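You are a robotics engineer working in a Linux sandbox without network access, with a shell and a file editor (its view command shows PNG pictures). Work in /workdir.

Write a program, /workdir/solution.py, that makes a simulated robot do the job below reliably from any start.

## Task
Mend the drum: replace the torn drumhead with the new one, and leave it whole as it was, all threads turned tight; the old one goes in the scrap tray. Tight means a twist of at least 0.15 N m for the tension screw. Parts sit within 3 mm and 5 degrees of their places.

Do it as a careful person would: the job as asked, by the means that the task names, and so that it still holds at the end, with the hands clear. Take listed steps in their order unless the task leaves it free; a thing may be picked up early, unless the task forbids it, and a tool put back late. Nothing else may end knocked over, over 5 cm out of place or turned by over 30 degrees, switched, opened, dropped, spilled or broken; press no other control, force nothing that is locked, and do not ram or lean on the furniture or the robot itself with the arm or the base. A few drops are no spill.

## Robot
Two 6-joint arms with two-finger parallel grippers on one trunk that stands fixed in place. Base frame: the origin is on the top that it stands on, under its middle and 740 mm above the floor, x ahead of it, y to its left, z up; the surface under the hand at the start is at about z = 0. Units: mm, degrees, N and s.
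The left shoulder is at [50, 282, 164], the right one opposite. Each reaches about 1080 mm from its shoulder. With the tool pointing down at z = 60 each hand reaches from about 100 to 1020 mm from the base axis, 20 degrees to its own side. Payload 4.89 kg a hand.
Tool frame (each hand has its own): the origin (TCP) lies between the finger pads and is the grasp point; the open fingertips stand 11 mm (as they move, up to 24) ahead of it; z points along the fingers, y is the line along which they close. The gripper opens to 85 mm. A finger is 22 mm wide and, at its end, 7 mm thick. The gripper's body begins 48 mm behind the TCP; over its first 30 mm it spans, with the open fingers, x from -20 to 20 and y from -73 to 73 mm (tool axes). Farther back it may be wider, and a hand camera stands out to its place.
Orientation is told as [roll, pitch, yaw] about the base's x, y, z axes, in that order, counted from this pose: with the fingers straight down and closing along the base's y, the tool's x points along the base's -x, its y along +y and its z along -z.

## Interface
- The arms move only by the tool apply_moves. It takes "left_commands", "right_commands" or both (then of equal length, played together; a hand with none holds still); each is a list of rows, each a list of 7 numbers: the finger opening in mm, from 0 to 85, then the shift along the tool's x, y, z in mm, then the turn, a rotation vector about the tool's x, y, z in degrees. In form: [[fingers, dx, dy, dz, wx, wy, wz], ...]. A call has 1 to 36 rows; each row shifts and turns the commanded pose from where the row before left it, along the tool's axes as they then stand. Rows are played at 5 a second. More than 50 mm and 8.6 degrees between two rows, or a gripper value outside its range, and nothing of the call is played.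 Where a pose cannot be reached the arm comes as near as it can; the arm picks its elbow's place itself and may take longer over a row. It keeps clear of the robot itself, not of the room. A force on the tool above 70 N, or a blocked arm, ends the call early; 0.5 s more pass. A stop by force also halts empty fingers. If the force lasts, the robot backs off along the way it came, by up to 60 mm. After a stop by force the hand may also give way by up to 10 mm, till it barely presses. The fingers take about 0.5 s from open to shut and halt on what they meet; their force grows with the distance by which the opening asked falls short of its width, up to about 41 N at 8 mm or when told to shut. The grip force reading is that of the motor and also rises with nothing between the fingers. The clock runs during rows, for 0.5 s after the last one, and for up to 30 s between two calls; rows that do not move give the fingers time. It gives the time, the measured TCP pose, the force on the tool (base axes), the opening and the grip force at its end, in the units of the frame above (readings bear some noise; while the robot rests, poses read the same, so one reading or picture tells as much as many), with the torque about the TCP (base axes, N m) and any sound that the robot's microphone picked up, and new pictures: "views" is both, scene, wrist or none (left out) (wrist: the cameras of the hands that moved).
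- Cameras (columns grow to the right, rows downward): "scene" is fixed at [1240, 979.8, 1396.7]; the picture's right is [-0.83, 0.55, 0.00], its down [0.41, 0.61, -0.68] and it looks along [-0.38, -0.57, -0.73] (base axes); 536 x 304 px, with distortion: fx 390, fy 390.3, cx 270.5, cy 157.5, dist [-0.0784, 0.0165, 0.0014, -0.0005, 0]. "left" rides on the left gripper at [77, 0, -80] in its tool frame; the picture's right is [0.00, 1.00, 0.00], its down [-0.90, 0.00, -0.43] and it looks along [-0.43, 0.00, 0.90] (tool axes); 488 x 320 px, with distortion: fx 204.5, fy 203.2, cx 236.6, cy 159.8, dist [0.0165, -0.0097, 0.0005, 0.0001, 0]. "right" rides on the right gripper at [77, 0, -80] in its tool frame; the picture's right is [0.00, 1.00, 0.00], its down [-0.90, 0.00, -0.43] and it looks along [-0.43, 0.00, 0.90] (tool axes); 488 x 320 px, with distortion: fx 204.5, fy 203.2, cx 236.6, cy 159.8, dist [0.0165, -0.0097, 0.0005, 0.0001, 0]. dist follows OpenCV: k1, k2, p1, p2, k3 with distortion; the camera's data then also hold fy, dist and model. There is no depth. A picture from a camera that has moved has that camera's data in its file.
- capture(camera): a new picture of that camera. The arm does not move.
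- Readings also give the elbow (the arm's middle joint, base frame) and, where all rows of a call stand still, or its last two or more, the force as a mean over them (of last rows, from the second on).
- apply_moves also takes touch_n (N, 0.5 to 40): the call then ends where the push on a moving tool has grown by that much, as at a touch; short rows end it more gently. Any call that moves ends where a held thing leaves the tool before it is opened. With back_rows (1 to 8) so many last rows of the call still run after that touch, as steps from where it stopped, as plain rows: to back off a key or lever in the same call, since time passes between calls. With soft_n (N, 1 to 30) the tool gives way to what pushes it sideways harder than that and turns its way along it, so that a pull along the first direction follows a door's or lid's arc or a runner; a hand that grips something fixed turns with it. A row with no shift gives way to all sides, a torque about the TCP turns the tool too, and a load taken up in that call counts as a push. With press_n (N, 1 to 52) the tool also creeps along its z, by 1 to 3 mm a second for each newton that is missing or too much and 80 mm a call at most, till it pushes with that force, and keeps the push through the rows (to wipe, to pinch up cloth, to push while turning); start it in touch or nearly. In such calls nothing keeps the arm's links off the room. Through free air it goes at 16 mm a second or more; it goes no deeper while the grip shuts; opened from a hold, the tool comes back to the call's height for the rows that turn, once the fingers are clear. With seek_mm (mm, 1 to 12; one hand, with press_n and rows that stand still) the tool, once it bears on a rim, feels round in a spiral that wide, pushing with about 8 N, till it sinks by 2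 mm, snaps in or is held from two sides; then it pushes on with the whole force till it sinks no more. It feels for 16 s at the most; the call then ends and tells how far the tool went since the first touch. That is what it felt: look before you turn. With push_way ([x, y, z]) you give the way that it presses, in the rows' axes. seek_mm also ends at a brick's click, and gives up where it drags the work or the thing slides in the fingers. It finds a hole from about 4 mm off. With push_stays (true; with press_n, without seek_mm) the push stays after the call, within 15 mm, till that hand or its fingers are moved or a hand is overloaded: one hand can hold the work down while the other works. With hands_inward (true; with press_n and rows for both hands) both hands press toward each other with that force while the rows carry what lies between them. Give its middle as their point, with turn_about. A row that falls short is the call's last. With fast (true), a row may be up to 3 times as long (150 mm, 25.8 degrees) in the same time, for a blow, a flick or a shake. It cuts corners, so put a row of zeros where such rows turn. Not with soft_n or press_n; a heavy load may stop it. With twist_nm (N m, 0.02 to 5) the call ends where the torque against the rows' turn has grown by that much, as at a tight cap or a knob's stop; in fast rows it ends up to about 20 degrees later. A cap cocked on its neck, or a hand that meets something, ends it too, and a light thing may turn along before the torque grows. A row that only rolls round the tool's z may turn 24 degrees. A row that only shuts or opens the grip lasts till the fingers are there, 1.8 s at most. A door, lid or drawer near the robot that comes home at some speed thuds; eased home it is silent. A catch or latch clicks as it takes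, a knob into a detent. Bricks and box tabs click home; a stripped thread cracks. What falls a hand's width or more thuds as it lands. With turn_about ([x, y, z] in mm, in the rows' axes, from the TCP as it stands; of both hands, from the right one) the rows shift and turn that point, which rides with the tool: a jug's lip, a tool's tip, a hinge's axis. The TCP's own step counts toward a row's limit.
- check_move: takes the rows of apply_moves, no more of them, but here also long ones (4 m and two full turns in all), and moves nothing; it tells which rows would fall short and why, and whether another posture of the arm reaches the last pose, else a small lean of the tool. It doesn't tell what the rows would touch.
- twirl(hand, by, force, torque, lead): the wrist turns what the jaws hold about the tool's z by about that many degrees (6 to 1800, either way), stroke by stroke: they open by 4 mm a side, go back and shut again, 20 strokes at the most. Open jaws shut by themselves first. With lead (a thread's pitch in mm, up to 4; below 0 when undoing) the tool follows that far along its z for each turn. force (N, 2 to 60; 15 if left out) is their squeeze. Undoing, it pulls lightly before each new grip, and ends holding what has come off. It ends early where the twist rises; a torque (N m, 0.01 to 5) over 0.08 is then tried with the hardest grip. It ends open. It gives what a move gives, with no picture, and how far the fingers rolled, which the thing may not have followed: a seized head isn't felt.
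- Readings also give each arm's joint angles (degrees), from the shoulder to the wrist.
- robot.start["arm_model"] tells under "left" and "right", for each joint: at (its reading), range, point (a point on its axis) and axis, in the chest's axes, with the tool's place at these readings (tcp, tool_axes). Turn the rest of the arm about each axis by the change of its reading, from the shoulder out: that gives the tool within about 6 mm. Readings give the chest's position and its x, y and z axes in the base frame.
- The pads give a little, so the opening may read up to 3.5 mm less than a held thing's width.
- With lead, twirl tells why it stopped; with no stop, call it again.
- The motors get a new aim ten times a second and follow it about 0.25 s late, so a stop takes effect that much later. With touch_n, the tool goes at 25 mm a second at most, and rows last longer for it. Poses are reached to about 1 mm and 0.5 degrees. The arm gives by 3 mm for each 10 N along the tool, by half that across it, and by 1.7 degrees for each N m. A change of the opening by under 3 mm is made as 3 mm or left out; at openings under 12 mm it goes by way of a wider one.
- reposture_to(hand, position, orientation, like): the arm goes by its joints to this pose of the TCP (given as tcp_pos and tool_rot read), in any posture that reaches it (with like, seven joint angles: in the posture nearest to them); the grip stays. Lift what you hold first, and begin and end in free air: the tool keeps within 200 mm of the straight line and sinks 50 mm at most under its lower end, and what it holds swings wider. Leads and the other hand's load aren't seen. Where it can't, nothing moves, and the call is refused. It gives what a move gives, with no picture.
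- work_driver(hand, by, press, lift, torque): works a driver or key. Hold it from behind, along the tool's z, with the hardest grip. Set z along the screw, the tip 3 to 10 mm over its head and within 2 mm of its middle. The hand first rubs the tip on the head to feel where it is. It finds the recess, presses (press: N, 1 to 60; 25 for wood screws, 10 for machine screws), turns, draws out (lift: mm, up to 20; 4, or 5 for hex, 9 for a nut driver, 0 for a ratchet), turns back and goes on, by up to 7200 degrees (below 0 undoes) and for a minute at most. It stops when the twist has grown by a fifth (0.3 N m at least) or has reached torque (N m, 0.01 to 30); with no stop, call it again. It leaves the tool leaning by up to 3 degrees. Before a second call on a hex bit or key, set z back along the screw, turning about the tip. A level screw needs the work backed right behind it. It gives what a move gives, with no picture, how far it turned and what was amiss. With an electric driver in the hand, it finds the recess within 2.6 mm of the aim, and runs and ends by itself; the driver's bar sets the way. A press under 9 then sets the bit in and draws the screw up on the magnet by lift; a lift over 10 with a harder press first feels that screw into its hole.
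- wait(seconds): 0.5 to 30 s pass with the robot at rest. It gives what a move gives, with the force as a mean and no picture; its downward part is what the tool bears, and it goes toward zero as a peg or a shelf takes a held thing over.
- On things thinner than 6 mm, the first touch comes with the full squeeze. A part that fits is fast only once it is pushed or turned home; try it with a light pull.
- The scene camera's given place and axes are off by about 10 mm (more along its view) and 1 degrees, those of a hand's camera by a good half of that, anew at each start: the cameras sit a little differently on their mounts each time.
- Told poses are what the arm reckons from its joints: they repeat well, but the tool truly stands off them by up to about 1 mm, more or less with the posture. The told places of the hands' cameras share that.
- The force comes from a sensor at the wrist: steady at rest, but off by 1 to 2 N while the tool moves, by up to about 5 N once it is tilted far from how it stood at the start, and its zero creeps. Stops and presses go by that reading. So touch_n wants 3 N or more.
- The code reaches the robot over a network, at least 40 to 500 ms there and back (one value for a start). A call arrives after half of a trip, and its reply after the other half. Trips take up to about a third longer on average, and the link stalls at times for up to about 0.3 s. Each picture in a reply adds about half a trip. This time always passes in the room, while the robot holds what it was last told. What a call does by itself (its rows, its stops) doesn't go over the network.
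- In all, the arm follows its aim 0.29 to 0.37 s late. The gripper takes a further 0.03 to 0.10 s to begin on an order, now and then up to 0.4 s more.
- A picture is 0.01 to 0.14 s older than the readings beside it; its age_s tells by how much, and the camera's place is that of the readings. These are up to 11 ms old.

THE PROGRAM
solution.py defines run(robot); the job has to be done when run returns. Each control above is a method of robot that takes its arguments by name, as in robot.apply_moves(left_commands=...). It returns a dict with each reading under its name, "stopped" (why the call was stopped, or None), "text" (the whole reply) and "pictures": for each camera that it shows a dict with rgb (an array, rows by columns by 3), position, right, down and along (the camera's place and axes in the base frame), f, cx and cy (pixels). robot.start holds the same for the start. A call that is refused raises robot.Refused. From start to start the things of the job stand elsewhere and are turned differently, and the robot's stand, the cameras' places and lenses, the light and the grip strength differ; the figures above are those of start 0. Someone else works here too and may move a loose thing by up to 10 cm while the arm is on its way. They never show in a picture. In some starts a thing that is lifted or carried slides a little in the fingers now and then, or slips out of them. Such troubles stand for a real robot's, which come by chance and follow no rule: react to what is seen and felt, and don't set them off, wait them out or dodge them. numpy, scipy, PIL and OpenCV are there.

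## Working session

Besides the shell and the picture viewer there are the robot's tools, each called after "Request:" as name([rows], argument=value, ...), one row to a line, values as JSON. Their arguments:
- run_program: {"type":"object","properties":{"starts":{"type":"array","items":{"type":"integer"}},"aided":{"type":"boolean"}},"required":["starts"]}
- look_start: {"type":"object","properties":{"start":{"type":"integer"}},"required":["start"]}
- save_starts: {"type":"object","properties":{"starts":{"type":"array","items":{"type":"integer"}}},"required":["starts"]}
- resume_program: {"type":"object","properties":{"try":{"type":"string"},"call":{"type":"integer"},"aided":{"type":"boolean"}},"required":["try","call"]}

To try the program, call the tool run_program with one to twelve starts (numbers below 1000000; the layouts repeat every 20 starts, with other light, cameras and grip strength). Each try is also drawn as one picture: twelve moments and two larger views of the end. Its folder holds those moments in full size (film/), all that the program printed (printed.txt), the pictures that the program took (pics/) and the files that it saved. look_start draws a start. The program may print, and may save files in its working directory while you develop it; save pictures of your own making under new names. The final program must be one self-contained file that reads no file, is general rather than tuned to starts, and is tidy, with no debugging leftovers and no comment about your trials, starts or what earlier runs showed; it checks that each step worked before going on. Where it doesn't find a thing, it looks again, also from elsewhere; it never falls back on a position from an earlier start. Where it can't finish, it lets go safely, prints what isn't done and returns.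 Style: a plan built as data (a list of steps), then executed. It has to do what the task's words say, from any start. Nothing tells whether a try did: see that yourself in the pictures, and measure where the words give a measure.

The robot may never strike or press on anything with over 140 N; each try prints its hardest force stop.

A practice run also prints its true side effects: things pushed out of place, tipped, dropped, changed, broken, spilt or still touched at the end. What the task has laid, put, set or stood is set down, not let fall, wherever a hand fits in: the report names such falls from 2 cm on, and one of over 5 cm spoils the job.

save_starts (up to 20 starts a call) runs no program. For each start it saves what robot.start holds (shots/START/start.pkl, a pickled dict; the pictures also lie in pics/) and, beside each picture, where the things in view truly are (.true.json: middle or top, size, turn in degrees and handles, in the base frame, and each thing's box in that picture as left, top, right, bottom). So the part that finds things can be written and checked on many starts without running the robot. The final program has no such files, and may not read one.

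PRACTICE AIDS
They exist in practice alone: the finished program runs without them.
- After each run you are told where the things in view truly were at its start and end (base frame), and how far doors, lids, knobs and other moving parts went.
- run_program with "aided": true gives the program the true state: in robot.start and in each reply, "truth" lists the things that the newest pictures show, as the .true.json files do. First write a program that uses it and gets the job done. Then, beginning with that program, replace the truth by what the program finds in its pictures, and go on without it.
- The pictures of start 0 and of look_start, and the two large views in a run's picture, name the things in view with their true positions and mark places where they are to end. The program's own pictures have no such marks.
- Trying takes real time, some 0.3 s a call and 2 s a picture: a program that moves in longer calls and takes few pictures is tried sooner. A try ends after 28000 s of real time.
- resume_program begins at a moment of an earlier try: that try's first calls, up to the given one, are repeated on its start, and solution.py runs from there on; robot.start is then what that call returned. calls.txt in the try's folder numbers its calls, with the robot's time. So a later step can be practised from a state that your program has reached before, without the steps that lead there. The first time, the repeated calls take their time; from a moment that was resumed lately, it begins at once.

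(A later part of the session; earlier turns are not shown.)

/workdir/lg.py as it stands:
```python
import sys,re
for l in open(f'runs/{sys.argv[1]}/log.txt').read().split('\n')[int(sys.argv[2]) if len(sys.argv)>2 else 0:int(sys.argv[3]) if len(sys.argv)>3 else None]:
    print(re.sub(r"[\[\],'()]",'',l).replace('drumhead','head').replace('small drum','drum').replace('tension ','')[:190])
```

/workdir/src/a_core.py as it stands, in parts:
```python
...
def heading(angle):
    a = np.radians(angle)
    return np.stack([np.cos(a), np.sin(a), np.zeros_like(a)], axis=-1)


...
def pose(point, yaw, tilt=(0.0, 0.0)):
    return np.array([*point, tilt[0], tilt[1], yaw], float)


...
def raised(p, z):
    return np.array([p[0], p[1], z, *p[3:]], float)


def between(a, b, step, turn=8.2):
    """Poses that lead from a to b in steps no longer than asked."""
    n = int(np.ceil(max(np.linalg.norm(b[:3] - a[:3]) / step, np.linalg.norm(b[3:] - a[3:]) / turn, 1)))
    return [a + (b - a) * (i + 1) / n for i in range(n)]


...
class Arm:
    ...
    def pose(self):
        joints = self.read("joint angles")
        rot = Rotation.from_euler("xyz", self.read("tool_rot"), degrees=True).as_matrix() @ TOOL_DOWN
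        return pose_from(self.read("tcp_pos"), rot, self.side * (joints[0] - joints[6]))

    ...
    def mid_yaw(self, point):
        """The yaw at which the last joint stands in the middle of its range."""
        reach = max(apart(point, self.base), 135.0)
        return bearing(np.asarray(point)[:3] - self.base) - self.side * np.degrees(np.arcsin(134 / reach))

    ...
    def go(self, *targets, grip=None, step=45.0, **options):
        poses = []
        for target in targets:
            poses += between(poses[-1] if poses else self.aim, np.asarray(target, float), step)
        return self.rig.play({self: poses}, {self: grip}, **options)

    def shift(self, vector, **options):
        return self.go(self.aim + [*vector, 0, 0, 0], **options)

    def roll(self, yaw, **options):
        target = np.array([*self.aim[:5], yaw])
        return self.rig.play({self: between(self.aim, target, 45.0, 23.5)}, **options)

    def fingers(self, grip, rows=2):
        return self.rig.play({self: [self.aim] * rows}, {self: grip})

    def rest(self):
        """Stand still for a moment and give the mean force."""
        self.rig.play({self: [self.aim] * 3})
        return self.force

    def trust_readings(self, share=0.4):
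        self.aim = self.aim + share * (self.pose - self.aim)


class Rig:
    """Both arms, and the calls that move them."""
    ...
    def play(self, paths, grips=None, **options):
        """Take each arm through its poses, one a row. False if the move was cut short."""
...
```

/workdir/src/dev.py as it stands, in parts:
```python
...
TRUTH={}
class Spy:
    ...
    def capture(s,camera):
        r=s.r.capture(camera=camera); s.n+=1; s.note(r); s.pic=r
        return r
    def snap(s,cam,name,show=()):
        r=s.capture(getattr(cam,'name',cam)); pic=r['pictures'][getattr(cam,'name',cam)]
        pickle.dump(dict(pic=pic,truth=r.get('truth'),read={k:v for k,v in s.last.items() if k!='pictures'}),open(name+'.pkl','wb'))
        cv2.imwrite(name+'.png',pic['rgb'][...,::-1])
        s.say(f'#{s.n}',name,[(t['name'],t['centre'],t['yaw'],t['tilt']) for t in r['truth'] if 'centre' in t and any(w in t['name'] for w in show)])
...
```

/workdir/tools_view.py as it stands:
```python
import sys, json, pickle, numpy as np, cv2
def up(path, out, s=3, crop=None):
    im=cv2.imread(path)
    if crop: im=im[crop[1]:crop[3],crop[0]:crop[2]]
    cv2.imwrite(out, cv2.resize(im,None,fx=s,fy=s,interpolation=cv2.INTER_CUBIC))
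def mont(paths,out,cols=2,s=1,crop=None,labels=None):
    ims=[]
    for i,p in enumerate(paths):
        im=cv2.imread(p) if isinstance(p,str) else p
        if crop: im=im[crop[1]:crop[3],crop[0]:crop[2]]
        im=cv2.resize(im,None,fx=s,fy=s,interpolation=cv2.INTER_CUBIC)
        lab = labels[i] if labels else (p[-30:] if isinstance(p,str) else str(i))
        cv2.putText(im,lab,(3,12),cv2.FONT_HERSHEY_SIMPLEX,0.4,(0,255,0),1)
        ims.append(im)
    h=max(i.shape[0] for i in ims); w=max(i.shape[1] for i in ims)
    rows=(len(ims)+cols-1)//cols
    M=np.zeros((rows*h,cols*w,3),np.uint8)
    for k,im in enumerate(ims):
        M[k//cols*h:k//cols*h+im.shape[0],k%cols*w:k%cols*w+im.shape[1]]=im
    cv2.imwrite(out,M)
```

```bash
cd /workdir; python lg.py 014_start0 | sed -E 's/screw (490|395|442).0 [0-9.]+ 41.0 -?[0-9.]+ [0-9] ?//g' | grep -v ' o 36' 
```

```text
#1 t=595.9 l 641.9 -6.7 145.6 0.1 0.0 -99.1 F -0.7 -0.4 1.8 T -0.03 -0.1 0.0 o 24.0 41.3 
#2 t=597.4 l 642.0 -6.8 145.4 0.0 0.2 174.4 F 2.4 -2.6 3.6 T 0.07 -0.08 0.03 o 24.0 40.9 
#3 t=598.8 l 642.0 -6.8 145.4 0.0 0.2 174.3 F 2.1 -2.7 3.48 T 0.09 -0.12 0.03 o 24.0 40.9 
#4 a screw 642.0 -7.0 100.0 -81.0 0
#7 t=605.6 l 641.5 -6.3 144.8 0.2 0.1 134.6 F -2.11 -1.73 2.28 T 0.04 -0.16 0.01 o 24.8 40.6 
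#8 t=610.4 l 641.1 -6.1 144.0 0.1 0.0 174.0 F -2.5 -2.6 3.6 T 0.06 -0.1 0.03 o 24.8 41.0 {twist_nm: 0.08}
#9 t=611.7 l 641.1 -6.1 144.0 0.1 0.0 173.9 F -2.63 -2.3 3.75 T -0.02 -0.1 0.02 o 24.8 41.4 
#10 a drum 575.0 -75.0 50.0 91.0 0 screw 642.0 -6.0 99.0 -42.0 0
#13 t=618.1 l 641.9 -6.5 142.8 0.0 -0.2 134.3 F -0.95 -0.23 2.04 T 0.07 -0.17 -0.01 o 24.8 40.6 
#14 t=623.6 l 641.9 -6.4 142.0 -0.1 0.0 174.3 F -1.5 0.1 1.1 T -0.12 -0.28 0.03 o 24.8 40.6 {twist_nm: 0.08}
#15 t=624.9 l 641.9 -6.4 142.0 0.0 0.0 174.3 F -0.92 0.03 1.46 T -0.02 -0.13 0.0 o 24.8 41.1 
#16 a drum 575.0 -75.0 50.0 91.0 0 screw 642.0 -6.0 98.0 -2.0 0
#19 t=631.4 l 641.8 -6.5 141.5 0.2 -0.1 134.4 F -0.8 -0.47 1.68 T 0.05 -0.1 0.02 o 24.0 41.4 
#20 t=635.0 l 641.6 -6.2 140.8 0.0 0.1 174.5 F -0.6 -0.8 0.7 T 0.09 -0.09 0.03 o 24.0 41.2 {twist_nm: 0.08}
#21 t=636.3 l 641.6 -6.2 140.8 0.0 0.1 174.6 F -0.5 -1.02 0.63 T 0.11 -0.04 -0.01 o 24.0 40.9 
#22 a drum 575.0 -75.0 50.0 91.0 0 screw 642.0 -6.0 97.0 39.0 0
#25 t=643.0 l 641.4 -6.3 140.4 -0.1 -0.4 134.4 F -0.82 0.23 1.55 T -0.04 -0.08 0.01 o 24.8 40.8 
#26 t=647.3 l 641.6 -6.1 139.3 0.0 0.1 174.4 F -0.6 -0.5 1.2 T 0.07 -0.12 0.02 o 24.8 41.1 {twist_nm: 0.08}
#27 t=648.6 l 641.6 -6.1 139.3 0.0 0.1 174.4 F -0.7 -0.26 1.1 T 0.07 -0.12 -0.01 o 24.8 40.8 
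#28 a drum 575.0 -75.0 50.0 91.0 0 screw 642.0 -6.0 96.0 78.0 0
#31 t=655.0 l 641.6 -6.2 138.8 0.0 -0.2 134.4 F -0.03 -0.2 0.88 T 0.05 -0.11 0.0 o 24.8 40.8 
#32 t=659.8 l 641.3 -6.2 138.0 0.0 0.1 174.4 F -0.4 -0.5 0.5 T 0.08 -0.05 0.03 o 24.8 41.0 {twist_nm: 0.08}
#33 t=661.2 l 641.3 -6.2 138.0 0.0 0.1 174.4 F -0.31 -0.46 0.58 T 0.09 -0.09 -0.02 o 24.8 40.9 
#34 a drum 575.0 -75.0 50.0 91.0 0 screw 642.0 -6.0 95.0 119.0 0
#37 t=667.5 l 641.6 -5.9 137.4 0.1 -0.1 134.5 F -1.05 0.02 1.08 T 0.07 -0.16 0.03 o 24.0 40.8 
#38 t=669.8 l 641.5 -6.1 137.2 -0.2 0.0 26.5 F -0.6 -0.2 1.4 T 0.06 -0.06 -0.02 o 24.0 40.8 {twist_nm: 0.08} stopped in row 7 left hand: the torque grew by the amount asked
#39 t=671.1 l 641.5 -6.1 137.2 -0.2 0.0 28.3 F -0.42 -0.59 0.63 T 0.07 -0.18 0.01 o 24.0 40.5 
#40 a drum 575.0 -75.0 50.0 91.0 0 screw 642.0 -6.0 95.0 13.0 0
#41 t=672.6 l 641.5 -6.1 137.2 -0.2 0.0 28.2 F -0.09 -0.09 0.52 T 0.05 -0.09 0.0 o 35.5 0.0 
#42 t=674.3 l 641.5 -6.1 137.0 0.0 0.0 136.4 F -0.7 0.1 0.8 T -0.03 -0.1 -0.01 o 35.5 0.0 
#43 t=675.6 l 641.5 -6.1 137.2 0.0 0.0 136.3 F -1.04 0.43 1.5 T -0.13 -0.14 -0.01 o 24.8 40.6 
#44 t=677.0 l 641.5 -6.1 137.2 0.0 0.0 136.3 F -1.23 0.5 1.76 T -0.05 -0.14 -0.01 o 24.8 40.7 
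#45 t=677.9 l 641.9 -5.7 137.2 0.0 0.0 130.6 F -0.3 -0.3 1.4 T 0.17 -0.2 0.06 o 24.8 40.4 
#46 t=679.2 l 641.9 -5.7 137.2 0.0 0.1 130.5 F 0.05 0.2 1.28 T 0.1 -0.16 0.05 o 24.8 41.1 
#47 t=680.2 l 642.4 -5.5 137.0 0.0 0.0 124.6 F 2.2 2.8 1.1 T 0.01 -0.05 0.1 o 24.8 41.0 
#48 t=681.5 l 642.4 -5.5 137.0 0.0 0.0 124.4 F 2.04 2.33 1.46 T 0.1 -0.09 0.07 o 24.8 40.6 
#49 t=682.4 l 642.9 -5.2 137.0 0.0 0.0 118.7 F 2.6 2.5 0.8 T 0.09 -0.11 0.1 o 24.8 40.9 
#50 t=683.8 l 642.9 -5.2 137.0 0.0 0.0 118.7 F 2.54 2.45 1.02 T 0.16 -0.11 0.07 o 24.8 40.9 
#51 a drum 577.0 -77.0 50.0 89.0 0 drum hoop 578.0 -77.0 102.0 90.0 0
#52 t=684.8 l 643.0 -5.1 137.2 -0.1 0.0 112.5 F 3.7 2.8 1.0 T 0.22 -0.16 0.12 o 24.8 41.2 
#53 t=686.2 l 642.7 -4.7 137.2 -0.1 0.0 112.4 F 4.67 2.19 0.83 T 0.2 -0.09 0.11 o 24.8 41.2 
#54 t=687.1 l 643.3 -4.9 137.3 -0.1 0.0 106.5 F 5.3 3.2 0.9 T 0.11 0.0 0.11 o 24.8 40.3 
#55 t=688.4 l 643.2 -4.8 137.3 -0.1 0.0 106.5 F 4.97 3.16 0.78 T 0.17 0.0 0.09 o 24.8 40.8 
#56 t=689.3 l 643.2 -4.4 137.5 -0.2 -0.1 100.6 F 4.6 3.4 1.3 T 0.06 -0.15 0.1 o 24.8 40.5 
#57 t=690.7 l 643.2 -4.8 137.9 -0.3 -0.2 100.3 F 4.29 4.43 1.34 T 0.11 -0.15 0.02 o 24.8 41.1 
#58 a drum 576.0 -77.0 50.0 90.0 0 drum hoop 576.0 -77.0 103.0 91.0 0
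#59 t=691.8 l 643.6 -5.0 138.1 -0.3 -0.2 94.6 F 4.9 4.0 1.5 T 0.13 -0.15 0.09 o 24.8 40.4 
#60 t=693.1 l 643.6 -4.3 137.3 -0.2 -0.1 94.5 F 5.3 3.62 1.69 T 0.07 0.0 0.11 o 24.8 40.9 
#61 t=694.0 l 643.5 -4.6 137.8 -0.3 -0.2 88.9 F 6.2 4.7 1.9 T 0.09 -0.11 0.11 o 24.8 40.8 
#62 t=695.3 l 643.0 -4.5 138.2 -0.3 -0.3 88.8 F 6.31 4.31 2.03 T 0.08 -0.01 0.1 o 24.8 41.0 
#63 t=696.2 l 643.5 -4.7 138.1 -0.3 -0.3 82.4 F 5.1 3.9 1.4 T 0.03 -0.03 0.09 o 24.8 40.8 
#64 t=697.6 l 643.4 -4.8 138.0 -0.3 -0.3 82.3 F 5.39 4.03 1.19 T 0.11 -0.11 0.07 o 24.8 40.7 
#65 a drum 575.0 -77.0 50.0 90.0 0 drum hoop 575.0 -77.0 103.0 90.0 0
#66 t=698.7 l 643.2 -4.3 138.1 -0.3 -0.4 76.5 F 5.6 4.2 1.8 T 0.13 -0.04 0.08 o 24.8 40.6 
#67 t=700.0 l 643.1 -4.3 138.1 -0.3 -0.4 76.5 F 5.99 4.15 1.49 T 0.15 -0.03 0.07 o 24.8 41.2 
#68 t=700.9 l 642.8 -4.5 137.2 -0.1 -0.2 70.6 F 5.0 3.6 1.1 T 0.33 -0.23 0.06 o 24.8 41.0 
#69 t=702.2 l 642.9 -4.6 137.0 -0.1 -0.2 70.5 F 3.47 3.93 1.0 T 0.19 -0.13 0.04 o 24.8 40.4 
#70 t=703.2 l 642.7 -4.4 137.0 -0.1 -0.3 64.5 F 4.8 2.7 0.9 T 0.18 -0.03 0.05 o 24.8 41.4 
#71 t=704.5 l 642.7 -4.3 137.0 -0.2 -0.3 64.4 F 4.22 3.01 0.76 T 0.15 -0.18 0.05 o 24.8 40.7 
#72 a drum 573.0 -78.0 50.0 91.0 0 drum hoop 574.0 -77.0 102.0 91.0 0
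#73 t=705.6 l 643.1 -4.6 137.0 -0.1 -0.4 58.3 F 4.5 3.0 0.8 T 0.13 0.0 0.03 o 24.8 40.3 
#74 t=706.9 l 643.1 -4.6 137.0 -0.1 -0.4 58.3 F 4.56 2.67 0.86 T 0.15 0.0 0.03 o 24.8 40.6 
#75 t=707.9 l 643.2 -4.7 137.0 -0.1 -0.5 52.4 F 3.5 3.8 1.0 T 0.11 0.02 0.05 o 24.8 40.5 
#76 t=709.2 l 643.2 -4.7 137.0 -0.1 -0.5 52.3 F 3.52 3.69 0.73 T 0.09 0.02 0.05 o 24.8 40.4 
#77 t=710.1 l 643.0 -4.5 136.9 -0.2 -0.4 46.4 F 4.7 2.1 1.2 T 0.31 -0.19 0.03 o 24.8 40.9 
#78 t=711.4 l 643.0 -4.5 136.9 -0.2 -0.4 46.4 F 4.63 2.26 1.48 T 0.29 -0.17 0.03 o 24.8 40.9 
#79 a drum 573.0 -77.0 50.0 91.0 0 drum hoop 573.0 -77.0 102.0 91.0 0
#80 t=712.5 l 643.1 -4.7 136.9 -0.1 -0.5 40.4 F 4.7 3.2 1.3 T 0.08 -0.04 0.03 o 24.8 41.1 
#81 t=713.8 l 643.0 -4.7 136.9 -0.1 -0.6 40.4 F 4.71 2.87 1.14 T 0.14 0.0 0.03 o 24.8 40.1 
#82 t=714.8 l 642.9 -4.7 136.9 -0.2 -0.5 34.5 F 4.8 1.2 1.0 T 0.37 -0.22 0.03 o 24.8 40.2 
#83 t=716.1 l 642.8 -4.6 136.9 -0.2 -0.5 34.5 F 4.56 1.98 1.0 T 0.24 -0.19 0.03 o 24.8 40.6 
#84 t=717.1 l 643.1 -5.0 137.0 -0.1 -0.6 28.3 F 4.1 2.2 1.1 T 0.14 -0.1 0.01 o 24.8 41.4 
#85 t=718.4 l 642.8 -4.9 137.0 -0.1 -0.6 28.3 F 3.97 2.56 1.27 T 0.19 -0.08 0.02 o 24.8 41.1 
#86 a drum 572.0 -77.0 50.0 92.0 0 drum hoop 573.0 -76.0 102.0 92.0 0
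#87 t=719.5 l 642.6 -4.9 137.0 -0.1 -0.6 22.3 F 3.6 1.9 1.1 T 0.3 -0.25 0.03 o 24.8 41.2 
#88 t=721.0 l 642.6 -4.9 137.0 -0.1 -0.6 22.3 F 3.61 2.38 1.12 T 0.27 -0.23 0.02 o 24.8 40.8 
#89 t=722.0 l 642.8 -5.4 136.9 -0.1 -0.5 16.6 F 3.8 -0.4 1.6 T 0.33 -0.19 0.05 o 24.8 40.8 
#90 t=723.3 l 642.8 -5.4 136.9 -0.1 -0.4 16.5 F 3.75 -0.54 1.17 T 0.28 -0.2 0.02 o 24.8 40.9 
#91 t=724.2 l 642.6 -5.6 136.9 -0.2 -0.5 10.7 F 3.7 -0.4 1.7 T 0.09 -0.03 0.11 o 24.8 41.0 
#92 t=725.6 l 642.6 -5.6 136.9 -0.2 -0.5 10.6 F 3.71 -0.26 1.72 T 0.1 -0.02 0.1 o 24.8 41.5 
#93 a drum 572.0 -77.0 50.0 92.0 0 drum hoop 572.0 -76.0 102.0 92.0 0
#94 t=726.7 l 642.7 -6.1 136.9 -0.2 -0.4 4.4 F 3.2 -0.7 0.9 T -0.02 -0.3 0.13 o 24.8 40.8 
#95 t=728.0 l 642.7 -6.1 136.9 -0.2 -0.3 4.4 F 3.23 -0.59 0.67 T -0.02 -0.26 0.1 o 24.8 40.9 
#96 t=728.9 l 642.8 -6.6 137.0 -0.2 -0.3 -1.4 F 3.2 -0.5 1.1 T -0.04 -0.28 0.1 o 24.8 40.2 
#97 t=730.2 l 642.8 -6.6 137.0 -0.2 -0.3 -1.5 F 3.35 -0.54 0.93 T 0.0 -0.28 0.09 o 24.8 40.4 
#98 t=731.2 l 642.8 -7.1 137.0 -0.3 -0.3 -7.3 F 2.7 -3.6 0.4 T 0.06 -0.17 0.11 o 24.8 41.0 
#99 t=732.5 l 642.8 -7.1 137.0 -0.3 -0.2 -7.4 F 2.93 -3.52 0.74 T 0.01 -0.16 0.1 o 24.8 40.9 
#100 a drum 572.0 -76.0 50.0 92.0 0 drum hoop 571.0 -76.0 103.0 92.0 1
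#102 a drum 572.0 -77.0 50.0 92.0 0 drum hoop 571.0 -76.0 102.0 92.0 0 screw 637.0 -6.0 94.0 -130.0 0
```

```bash
cd /workdir; cat > dev/e13.py <<'EOF'
def run(robot):
    S=Spy(robot); g=Rig(S); L,R=g.left,g.right; L.grip=0
    mid=L.mid_yaw(L.aim)
    def stroke(to,**k):
        t=L.aim.copy(); t[2]-=(t[5]-to)/360; t[5]=to
        return g.play({L:between(L.aim,t,45,23.5)},**k)
    L.shift([0,0,-0.7]); stroke(mid-160); L.rest(); S.snap(L,'a',['tension'])
    for i in range(9):
        L.fingers(36); L.go(raised(L.aim,142+(.7 if i<1 else 0))); L.roll(mid+160); L.fingers(0)
        ok=stroke(mid-160,twist_nm=0.08); L.rest(); S.snap(L,'a',['tension','small'])
        if not ok: break
    L.fingers(36); L.roll(mid+160); L.fingers(0); L.rest()
    for i in range(24):
        stroke(L.aim[5]-5); L.rest()
        if i%3==2: S.snap(L,'a',['hoop','small'])
        if abs(L.twist)>0.7: break
    L.fingers(36); S.snap(L,'a',['hoop','small','tension'])
EOF
cat src/a_core.py src/b_plan.py src/dev.py dev/e13.py > solution.py
```

```text
(no output)
```

Request:
resume_program(try="013_start0", call=350, aided=true)

```text
start 0: the program ran to its end; ended at 751 s after 115 calls; force stops 0; side effects: none; picture: runs/015_start0/film.png
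truly, at the start (base frame, mm): small drum middle [576.0, -76.0, 50.0], turned 91.0 degrees; new drumhead middle [446.0, -312.0, 40.0], turned 84.0 degrees; drum hoop middle [576.0, -76.0, 102.0], turned 91.0 degrees; tension screw middle [506.0, -9.0, 94.0], turned 91.0 degrees; tension screw middle [509.0, -145.0, 94.0], turned 91.0 degrees; tension screw middle [645.0, -142.0, 94.0], turned 91.0 degrees; tension screw middle [642.0, -6.0, 94.0], turned 91.0 degrees; torn drumhead middle [576.0, -76.0, 92.0], turned 91.0 degrees; scrap tray top [468.0, 286.0, 5.0], turned 83.0 degrees; scrap tray middle [468.0, 286.0, 14.0], turned 83.0 degrees; screw stand middle [466.0, 64.0, 23.0], turned 81.0 degrees; drumhead stand middle [446.0, -312.0, 24.0], turned 84.0 degrees
truly, at the end (base frame, mm): small drum middle [576.0, -74.0, 50.0], turned 91.0 degrees; new drumhead middle [576.0, -75.0, 92.0], turned -37.0 degrees; drum hoop middle [577.0, -74.0, 102.0], turned 91.0 degrees; tension screw middle [490.0, 61.0, 41.0], turned 6.0 degrees; tension screw middle [395.0, 76.0, 41.0], turned -40.0 degrees; tension screw middle [442.0, 68.0, 41.0], turned -35.0 degrees; tension screw middle [642.0, -5.0, 94.0], turned 4.0 degrees; torn drumhead middle [465.0, 288.0, 14.0], turned 129.0 degrees; scrap tray top [466.0, 288.0, 5.0], turned 83.0 degrees; screw stand middle [466.0, 65.0, 23.0], turned 81.0 degrees; drumhead stand middle [446.0, -312.0, 24.0], turned 84.0 degrees; scrap tray middle [466.0, 288.0, 14.0], turned 83.0 degrees; drum leaflet middle [202.0, -76.0, 133.0], turned 91.0 degrees
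```

```bash
cd /workdir; python lg.py 015_start0 | sed -E 's/screw (490|395|442).0 [0-9.]+ 41.0 -?[0-9.]+ [0-9] ?//g' | grep -v ' o 3[56]' | tail -n +12 | awk '{ if (NR<18 || $0 !~ /F -?[0-9]+\.[0-9] -?[0-9]+\.[0-9] -?[0-9]+\.[0-9] T/) print}'
```

```text
#18 a drum 575.0 -75.0 50.0 91.0 0 screw 642.0 -6.0 98.0 -2.0 0
#22 t=632.1 l 642.2 -6.2 140.7 0.2 -0.1 134.5 F -1.19 -0.46 1.42 T 0.08 -0.2 0.01 o 24.0 40.3 
#23 t=636.4 l 642.3 -5.8 140.0 -0.1 0.1 174.1 F 0.1 2.7 1.4 T -0.15 -0.33 0.02 o 24.0 41.0 {twist_nm: 0.08}
#24 t=637.7 l 642.4 -5.8 140.0 -0.1 0.1 174.0 F -0.08 2.62 1.47 T -0.16 -0.36 0.01 o 24.0 40.9 
#25 a drum 575.0 -75.0 50.0 91.0 0 screw 642.0 -6.0 97.0 38.0 0
#29 t=645.2 l 642.3 -6.1 140.5 0.0 0.0 134.3 F 0.44 0.74 1.27 T 0.15 -0.21 0.03 o 24.8 40.5 
#30 t=648.7 l 642.9 -6.0 139.3 0.0 0.1 174.3 F 2.3 -0.1 2.6 T 0.07 -0.21 0.03 o 24.8 41.1 {twist_nm: 0.08}
#31 t=650.0 l 642.9 -5.9 139.3 0.0 0.2 174.3 F 2.31 0.01 2.46 T 0.05 -0.17 0.03 o 24.8 40.6 
#32 a drum 576.0 -74.0 50.0 91.0 0 screw 642.0 -5.0 96.0 78.0 0
#36 t=657.8 l 642.1 -5.8 140.2 -0.1 -0.2 134.4 F 0.49 1.03 1.52 T 0.16 -0.15 -0.01 o 24.8 41.0 
#37 t=663.3 l 641.8 -5.6 138.9 0.0 0.1 174.4 F -1.0 0.0 3.4 T 0.09 -0.12 0.03 o 24.8 41.2 {twist_nm: 0.08}
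#38 t=664.6 l 641.8 -5.6 138.9 0.0 0.1 174.3 F -0.84 -0.22 3.38 T 0.15 -0.1 0.02 o 24.8 39.9 
#39 a drum 576.0 -75.0 50.0 91.0 0 screw 642.0 -5.0 95.0 117.0 0
#43 t=672.0 l 642.0 -5.5 139.2 0.1 -0.1 134.4 F 0.8 0.61 1.25 T 0.15 -0.09 0.02 o 24.4 41.1 
#44 t=675.5 l 641.6 -5.3 138.2 0.0 0.1 174.1 F -0.9 0.6 4.0 T 0.07 -0.08 0.03 o 24.4 41.1 {twist_nm: 0.08}
#45 t=676.8 l 641.6 -5.3 138.2 0.0 0.1 174.0 F -1.1 0.64 3.8 T 0.07 -0.07 0.03 o 24.4 40.8 
#46 a drum 576.0 -74.0 50.0 91.0 0 screw 642.0 -5.0 94.0 157.0 0
#50 t=684.1 l 642.0 -5.7 138.7 -0.1 -0.2 134.6 F 0.77 0.64 1.26 T 0.15 -0.14 0.01 o 24.8 41.0 
#52 t=687.6 l 641.8 -5.8 138.2 0.1 -0.1 -2.9 F -0.9 -0.53 0.84 T 0.03 -0.09 -0.14 o 24.4 41.3 
#53 a drum 576.0 -74.0 50.0 91.0 0 screw 642.0 -5.0 94.0 13.0 0
#56 t=692.3 l 641.8 -5.7 138.3 -0.2 -0.2 135.3 F -0.29 -0.33 0.68 T 0.14 -0.09 0.01 o 24.8 41.1 
#57 t=693.6 l 641.8 -5.7 138.3 -0.2 -0.2 135.3 F -0.47 -0.7 0.84 T 0.13 -0.12 0.01 o 24.8 40.9 
#59 t=696.1 l 641.9 -5.6 138.3 -0.2 -0.2 131.1 F -0.28 -0.64 1.23 T 0.09 -0.02 0.29 o 24.8 40.5 
#61 t=698.4 l 641.9 -5.6 138.2 -0.3 -0.2 126.2 F -0.39 -0.91 0.86 T 0.16 -0.05 0.37 o 24.8 41.2 
#63 t=700.6 l 641.9 -5.6 138.2 -0.2 -0.1 120.8 F -0.23 -0.66 1.5 T 0.08 -0.07 0.24 o 24.8 41.1 
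#64 a drum 576.0 -74.0 50.0 91.0 0 drum hoop 577.0 -74.0 102.0 92.0 0
#66 t=703.0 l 641.9 -5.6 138.2 -0.2 -0.1 115.7 F -0.31 -0.85 1.51 T 0.11 -0.05 0.12 o 24.8 40.8 
#68 t=705.3 l 641.9 -5.5 138.2 -0.2 -0.1 110.8 F -0.54 -0.92 1.51 T 0.09 -0.09 0.18 o 24.4 41.1 
#70 t=707.5 l 641.9 -5.5 138.2 -0.1 -0.1 106.1 F 0.16 -0.81 1.29 T 0.13 -0.01 0.44 o 24.4 40.6 
#71 a drum 576.0 -74.0 50.0 91.0 0 drum hoop 577.0 -74.0 102.0 92.0 0
#73 t=710.0 l 641.9 -5.4 138.2 -0.1 -0.1 101.1 F -0.38 -0.63 1.01 T 0.15 -0.06 0.42 o 24.8 40.3 
#75 t=712.2 l 642.0 -5.4 138.1 -0.1 -0.1 96.0 F -0.74 -1.12 0.73 T 0.18 -0.14 0.3 o 24.8 41.0 
#77 t=714.5 l 642.0 -5.4 138.1 -0.1 -0.1 90.9 F -0.36 -0.9 1.38 T 0.17 -0.11 0.25 o 24.8 41.1 
#78 a drum 576.0 -74.0 50.0 91.0 0 drum hoop 577.0 -74.0 102.0 92.0 0
#80 t=716.9 l 642.1 -5.1 138.0 -0.1 -0.1 85.6 F -0.69 -0.56 1.27 T 0.12 -0.11 0.15 o 24.8 41.1 
#82 t=719.1 l 642.2 -5.1 138.0 -0.1 -0.1 80.8 F -0.15 -1.22 1.52 T 0.19 -0.06 0.2 o 24.4 40.6 
#84 t=721.4 l 642.2 -5.1 138.0 -0.1 -0.1 76.3 F -0.49 -0.37 1.21 T 0.05 -0.09 0.49 o 24.4 40.5 
#85 a drum 576.0 -74.0 50.0 91.0 0 drum hoop 577.0 -74.0 102.0 92.0 0
#87 t=723.8 l 642.0 -5.9 138.1 -0.1 -0.1 71.2 F -0.26 -0.46 0.91 T 0.03 -0.08 0.42 o 24.8 40.6 
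#89 t=726.0 l 642.0 -5.9 138.1 -0.1 -0.1 66.1 F -0.57 -0.55 1.44 T 0.11 -0.07 0.31 o 24.8 41.2 
#91 t=728.3 l 642.0 -5.9 138.0 -0.1 -0.1 60.7 F -0.98 -0.67 1.15 T 0.11 -0.11 0.21 o 24.8 41.3 
#92 a drum 576.0 -74.0 50.0 91.0 0 drum hoop 577.0 -74.0 102.0 92.0 0
#94 t=730.7 l 641.9 -5.8 138.0 -0.1 -0.1 55.7 F -0.69 -0.79 1.16 T 0.08 -0.09 0.13 o 24.8 40.6 
#96 t=733.0 l 641.9 -5.8 138.0 -0.1 -0.1 50.7 F -0.92 -0.63 1.89 T 0.1 -0.15 0.21 o 24.4 40.6 
#98 t=735.3 l 642.0 -5.7 138.0 -0.1 -0.1 46.3 F 0.08 -0.88 1.24 T 0.11 -0.02 0.52 o 24.4 41.3 
#99 a drum 576.0 -74.0 50.0 91.0 0 drum hoop 577.0 -74.0 102.0 92.0 0
#101 t=737.7 l 642.0 -5.7 138.0 -0.1 -0.1 41.3 F -0.38 -0.51 0.62 T 0.05 -0.03 0.4 o 24.8 40.5 
#103 t=740.0 l 642.0 -5.7 138.0 -0.1 -0.1 36.0 F -0.37 -0.9 1.12 T 0.1 -0.04 0.32 o 24.8 41.0 
#105 t=742.2 l 642.0 -5.6 138.0 -0.1 -0.1 31.0 F -0.23 -0.39 1.48 T 0.07 0.01 0.24 o 24.8 40.9 
#106 a drum 576.0 -74.0 50.0 91.0 0 drum hoop 577.0 -74.0 102.0 92.0 0
#108 t=744.6 l 642.0 -5.6 138.0 -0.1 -0.1 25.7 F -0.36 -0.35 1.77 T 0.05 -0.02 0.13 o 24.8 41.4 
#110 t=746.9 l 642.0 -5.6 138.0 -0.1 -0.1 20.8 F -0.06 -0.47 0.87 T 0.13 -0.04 0.18 o 24.4 40.8 
#112 t=749.1 l 642.1 -5.6 138.0 -0.1 -0.1 16.4 F 0.24 -1.45 1.36 T 0.19 0.0 0.52 o 24.4 41.1 
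#113 a drum 576.0 -74.0 50.0 91.0 0 drum hoop 577.0 -74.0 102.0 91.0 0
#115 a drum 576.0 -74.0 50.0 91.0 0 drum hoop 577.0 -74.0 102.0 91.0 0 screw 642.0 -5.0 94.0 4.0 0
```

```bash
cd /workdir; grep -il "crack" runs/01[45]*/log.txt; python -c "
from tools_view import *
def c(f,x,y,w=200,h=190): return cv2.imread(f)[y:y+h,x:x+w]
ims=[c('runs/010_start5/cr0.png',140,20),c('runs/011_start0/hoop_on.png',140,20),c('runs/011_start0/old_on.png',140,20),c('runs/012_start0/shell0.png',135,15),c('runs/013_start0/new_on2.png',140,20),c('runs/011_start0/hoop_parked.png',130,20),c('runs/010_start5/nr.png',115,10),c('runs/010_start5/stl.png',140,30)]
mont(ims,'v/a.png',cols=4,s=2.2,labels=list('12345678'))
"
```

```text
(no output)
```

View /workdir/v/a.png

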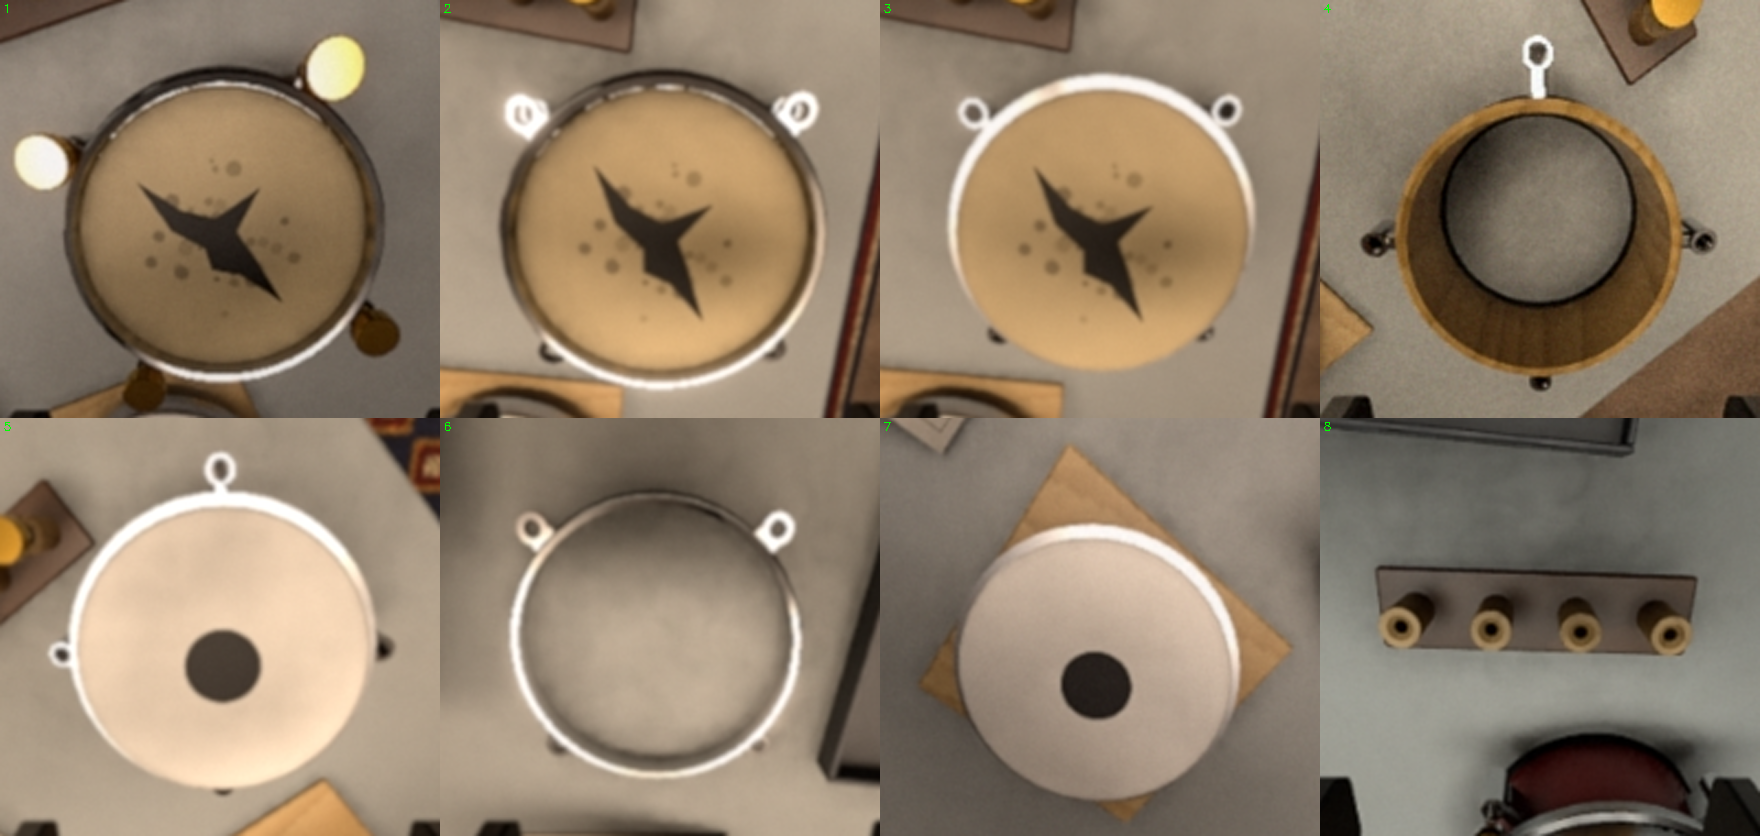

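```bash
cd /workdir; cat > dev/e14.py <<'EOF'
def run(robot):
    S=Spy(robot); g=Rig(S); L,R=g.left,g.right; L.grip=0
    p0=L.aim.copy()
    for off in([1.5,0],[0,1.5],[-1.5,0],[0,-1.5],[2.5,0],[-2.5,0],[0,2.5],[0,-2.5],[3.5,0],[-3.5,0],[0,3.5],[0,-3.5],[5,0],[0,5]):
        t=raised(p0,182); t[:2]+=(off[0]*heading(46)+off[1]*heading(136))[:2]
        L.go(raised(L.aim,182)); L.trust_readings(1); L.go(t)
        L.go(raised(L.aim,140),touch_n=4); f=L.rest(); S.capture('left')
        print(off,'got',np.round([(L.pose-p0)[:3]@heading(a) for a in(46,136)],1),'z',L.pose[2],'F',f,[(t['centre'],t['yaw'],t['tilt']) for n in('small drum','drum hoop') for t in TRUTH[n]],[(t['centre'],t['tilt']) for t in TRUTH['tension screw'] if t['centre'][2]>80],file=open('out.txt','a'))
EOF
cat src/a_core.py src/b_plan.py src/dev.py dev/e14.py > solution.py
```

```text
(no output)
```

Request:
resume_program(try="013_start0", call=350, aided=true)

```text
start 0: the program ran to its end; ended at 663 s after 70 calls; force stops 0; side effects: tom thumb screw3 is still touched; picture: runs/016_start0/film.png
truly, at the start (base frame, mm): small drum middle [576.0, -76.0, 50.0], turned 91.0 degrees; new drumhead middle [446.0, -312.0, 40.0], turned 84.0 degrees; drum hoop middle [576.0, -76.0, 102.0], turned 91.0 degrees; tension screw middle [506.0, -9.0, 94.0], turned 91.0 degrees; tension screw middle [509.0, -145.0, 94.0], turned 91.0 degrees; tension screw middle [645.0, -142.0, 94.0], turned 91.0 degrees; tension screw middle [642.0, -6.0, 94.0], turned 91.0 degrees; torn drumhead middle [576.0, -76.0, 92.0], turned 91.0 degrees; scrap tray top [468.0, 286.0, 5.0], turned 83.0 degrees; scrap tray middle [468.0, 286.0, 14.0], turned 83.0 degrees; screw stand middle [466.0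, 64.0, 23.0], turned 81.0 degrees; drumhead stand middle [446.0, -312.0, 24.0], turned 84.0 degrees
truly, at the end (base frame, mm): small drum middle [584.0, -58.0, 50.0], turned 93.0 degrees; new drumhead middle [584.0, -58.0, 92.0], turned -36.0 degrees; drum hoop middle [584.0, -57.0, 102.0], turned 92.0 degrees; tension screw middle [490.0, 61.0, 41.0], turned 6.0 degrees; tension screw middle [395.0, 76.0, 41.0], turned -40.0 degrees; tension screw middle [442.0, 68.0, 41.0], turned -35.0 degrees; tension screw middle [640.0, 6.0, 128.0], turned 5.0 degrees; torn drumhead middle [465.0, 288.0, 14.0], turned 129.0 degrees; scrap tray top [466.0, 288.0, 5.0], turned 83.0 degrees; screw stand middle [466.0, 65.0, 23.0], turned 81.0 degrees; drumhead stand middle [446.0, -312.0, 24.0], turned 84.0 degrees; scrap tray middle [466.0, 288.0, 14.0], turned 83.0 degrees; drum leaflet middle [202.0, -76.0, 133.0], turned 91.0 degrees
```

```bash
cd /workdir; tr -d '[](),' < runs/016_start0/out.txt; python -c "
from tools_view import *
import glob
print(glob.glob('runs/004_start0/*.png'))"
```

```text
1.5 0 got  0.5 -1.1 z 174.0 F -0.88 -0.5   1.17 584.0 -58.0 50.0 93.0 0 585.0 -59.0 102.0 91.0 0 645.0 0.0 129.0 15
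0 1.5 got 0.3 1.3 z 174.0 F -0.8  -0.91  1.67 584.0 -58.0 50.0 93.0 0 585.0 -59.0 102.0 91.0 0 643.0 1.0 129.0 15
-1.5 0 got -1.5  0.4 z 174.0 F -0.8   0.04  1.09 584.0 -58.0 50.0 93.0 0 584.0 -59.0 102.0 91.0 0 642.0 -1.0 129.0 16
0 -1.5 got -0.3 -2.3 z 173.4 F -0.63 -0.76  1.47 584.0 -58.0 50.0 93.0 0 584.0 -59.0 102.0 91.0 0 645.0 -1.0 129.0 16
2.5 0 got 2.5 0.5 z 173.4 F -0.78 -0.97  1.24 584.0 -58.0 50.0 93.0 0 584.0 -59.0 102.0 91.0 0 645.0 2.0 128.0 16
-2.5 0 got -1.5 -0.8 z 173.5 F -0.41 -0.74  1.22 584.0 -58.0 50.0 93.0 0 584.0 -59.0 102.0 91.0 0 643.0 -1.0 129.0 17
0 2.5 got -0.3  2.6 z 173.2 F -0.84 -0.48  1.08 584.0 -58.0 50.0 93.0 0 584.0 -59.0 102.0 91.0 0 641.0 2.0 129.0 17
0 -2.5 got  0.4 -2.8 z 158.5 F 0.18 0.25 0.88 584.0 -58.0 50.0 93.0 0 583.0 -60.0 102.0 92.0 0 646.0 2.0 115.0 22
3.5 0 got  4.  -0.4 z 171.6 F -0.45 -0.88  1.13 584.0 -58.0 50.0 93.0 0 583.0 -59.0 102.0 92.0 0 646.0 5.0 128.0 21
-3.5 0 got -3.1 -0.5 z 171.9 F -0.72 -0.61  0.96 584.0 -58.0 50.0 93.0 0 583.0 -59.0 102.0 92.0 0 642.0 0.0 128.0 21
0 3.5 got -0.3  3.2 z 171.4 F -0.94 -0.59  1.06 584.0 -58.0 50.0 93.0 0 583.0 -59.0 102.0 92.0 0 641.0 5.0 128.0 22
0 -3.5 got  0.4 -3.7 z 158.9 F -0.6  -0.82  0.29 584.0 -58.0 50.0 93.0 0 582.0 -60.0 102.0 92.0 0 647.0 1.0 115.0 23
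5 0 got  4.8 -0.5 z 171.0 F -0.7  -1.01  1.42 584.0 -58.0 50.0 93.0 0 584.0 -58.0 102.0 92.0 0 647.0 6.0 127.0 23
0 5 got -0.5  4.5 z 170.9 F -0.97 -1.3   2.25 584.0 -58.0 50.0 93.0 0 584.0 -57.0 102.0 92.0 0 640.0 6.0 128.0 23
['runs/004_start0/w3_1.png', 'runs/004_start0/w4.png', 'runs/004_start0/w3_2.png', 'runs/004_start0/a4.png', 'runs/004_start0/w3_0.png', 'runs/004_start0/film.png']
```

```bash
cd /workdir; python lg.py 016_start0 0 5; sed -n 343,350p runs/013_start0/calls.txt
```

```text
#1 t=595.9 l 641.9 -5.6 181.9 0.0 0.1 -99.1 F -0.8 -0.5 0.9 T 0.07 -0.13 0.0 o 24.4 40.4 
#2 t=596.8 l 642.7 -6.2 181.9 0.1 0.1 -99.1 F -0.5 -1.1 0.6 T 0.15 -0.07 0.0 o 24.4 40.9 
#3 t=598.2 l 643.2 -7.2 174.0 0.1 0.1 -99.1 F -1.1 -0.5 1.6 T 0.04 -0.16 0.01 o 24.0 40.9 {touch_n: 4} stopped in row 1 left hand: TOUCH
#4 t=599.6 l 643.1 -7.1 174.0 0.1 0.1 -99.1 F -0.88 -0.5 1.17 T 0.01 -0.17 0.0 o 24.0 41.0 
#6 t=600.7 l 643.0 -6.6 181.7 0.1 0.1 -99.1 F -0.7 -0.1 0.7 T -0.01 -0.11 -0.01 o 24.0 40.7 
343 587.3 s apply_moves
344 588.2 s apply_moves
345 589.2 s apply_moves
346 590.5 s apply_moves
347 590.6 s capture
348 593.5 s apply_moves
349 594.8 s apply_moves
350 594.9 s capture
```

```bash
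cd /workdir; sed -i 's/L.go(raised(L.aim,140),touch_n=4)/L.go(raised(L.aim,148.3),touch_n=4)/' dev/e14.py; cat src/a_core.py src/b_plan.py src/dev.py dev/e14.py > solution.py
```

```text
(no output)
```

Request:
resume_program(try="013_start0", call=347, aided=true)

```text
start 0: the program ran to its end; ended at 662 s after 70 calls; force stops 0; side effects: tom thumb screw3 is still touched; picture: runs/017_start0/film.png
truly, at the start (base frame, mm): small drum middle [576.0, -76.0, 50.0], turned 91.0 degrees; new drumhead middle [446.0, -312.0, 40.0], turned 84.0 degrees; drum hoop middle [576.0, -76.0, 102.0], turned 91.0 degrees; tension screw middle [506.0, -9.0, 94.0], turned 91.0 degrees; tension screw middle [509.0, -145.0, 94.0], turned 91.0 degrees; tension screw middle [645.0, -142.0, 94.0], turned 91.0 degrees; tension screw middle [642.0, -6.0, 94.0], turned 91.0 degrees; torn drumhead middle [576.0, -76.0, 92.0], turned 91.0 degrees; scrap tray top [468.0, 286.0, 5.0], turned 83.0 degrees; scrap tray middle [468.0, 286.0, 14.0], turned 83.0 degrees; screw stand middle [466.0, 64.0, 23.0], turned 81.0 degrees; drumhead stand middle [446.0, -312.0, 24.0], turned 84.0 degrees
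truly, at the end (base frame, mm): small drum middle [575.0, -76.0, 50.0], turned 91.0 degrees; new drumhead middle [575.0, -75.0, 92.0], turned -39.0 degrees; drum hoop middle [576.0, -75.0, 102.0], turned 89.0 degrees; tension screw middle [490.0, 61.0, 41.0], turned 6.0 degrees; tension screw middle [395.0, 76.0, 41.0], turned -40.0 degrees; tension screw middle [442.0, 68.0, 41.0], turned -35.0 degrees; tension screw middle [638.0, -3.0, 130.0], turned 6.0 degrees; torn drumhead middle [465.0, 288.0, 14.0], turned 129.0 degrees; scrap tray top [466.0, 288.0, 5.0], turned 83.0 degrees; screw stand middle [466.0, 65.0, 23.0], turned 81.0 degrees; drumhead stand middle [446.0, -312.0, 24.0], turned 84.0 degrees; scrap tray middle [466.0, 288.0, 14.0], turned 83.0 degrees; drum leaflet middle [202.0, -76.0, 133.0], turned 91.0 degrees
```

```bash
cd /workdir; tr -d '[](),' < runs/017_start0/out.txt; python -c "
from tools_view import *
mont(['runs/004_start0/'+n+'.png' for n in ('w3_0','w3_1','w3_2','w4')],'v/a.png',cols=2,s=2.5,crop=(120,20,360,220))"
```

```text
1.5 0 got  2.  -0.1 z 149.8 F -1.71 -2.14  1.85 575.0 -76.0 50.0 91.0 0 577.0 -76.0 102.0 91.0 0 643.0 -5.0 104.0 1
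0 1.5 got -0.3  1.1 z 148.8 F -0.37 -0.84  1.55 575.0 -76.0 50.0 91.0 0 576.0 -76.0 102.0 92.0 0 641.0 -6.0 103.0 1
-1.5 0 got -1.8 -1.  z 175.5 F -0.37 -0.47  1.66 575.0 -76.0 50.0 91.0 0 576.0 -75.0 102.0 92.0 0 642.0 -9.0 130.0 1
0 -1.5 got  0.  -1.5 z 149.1 F -1.16 -0.37  1.03 575.0 -76.0 50.0 91.0 0 576.0 -76.0 102.0 91.0 0 643.0 -8.0 103.0 0
2.5 0 got  2.3 -0.3 z 150.0 F -2.05 -1.51  3.37 575.0 -76.0 50.0 91.0 0 577.0 -75.0 102.0 91.0 0 644.0 -5.0 104.0 0
-2.5 0 got -2.1 -1.  z 175.1 F -0.61 -0.11  1.17 575.0 -76.0 50.0 91.0 0 577.0 -75.0 102.0 91.0 0 641.0 -9.0 130.0 1
0 2.5 got -0.7  2.4 z 174.9 F -0.21 -0.86  0.41 575.0 -76.0 50.0 91.0 0 576.0 -75.0 102.0 91.0 0 640.0 -6.0 129.0 0
0 -2.5 got  0.2 -2.3 z 149.6 F -1.54 -0.11  3.05 575.0 -76.0 50.0 91.0 0 576.0 -76.0 102.0 90.0 0 644.0 -8.0 104.0 0
3.5 0 got  3.9 -0.4 z 175.1 F -0.35 -0.27  0.08 575.0 -76.0 50.0 91.0 0 576.0 -75.0 102.0 90.0 0 645.0 -4.0 129.0 0
-3.5 0 got -3.5 -0.2 z 175.2 F -0.34 -1.21  1.1  575.0 -76.0 50.0 91.0 0 576.0 -75.0 102.0 90.0 0 639.0 -10.0 130.0 0
0 3.5 got 0.5 3.7 z 175.0 F -1.04 -0.26  1.83 575.0 -76.0 50.0 91.0 0 576.0 -75.0 102.0 90.0 0 640.0 -4.0 130.0 0
0 -3.5 got -0.6 -3.3 z 149.9 F -1.53 -0.53  0.82 575.0 -76.0 50.0 91.0 0 576.0 -75.0 102.0 89.0 0 644.0 -9.0 104.0 0
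5 0 got  5. -0. z 175.1 F -0.65 -0.67  1.56 575.0 -76.0 50.0 91.0 0 576.0 -75.0 102.0 89.0 0 645.0 -3.0 130.0 0
0 5 got -0.1  4.6 z 175.1 F -0.53 -0.17  1.07 575.0 -76.0 50.0 91.0 0 576.0 -75.0 102.0 89.0 0 638.0 -3.0 130.0 0
```

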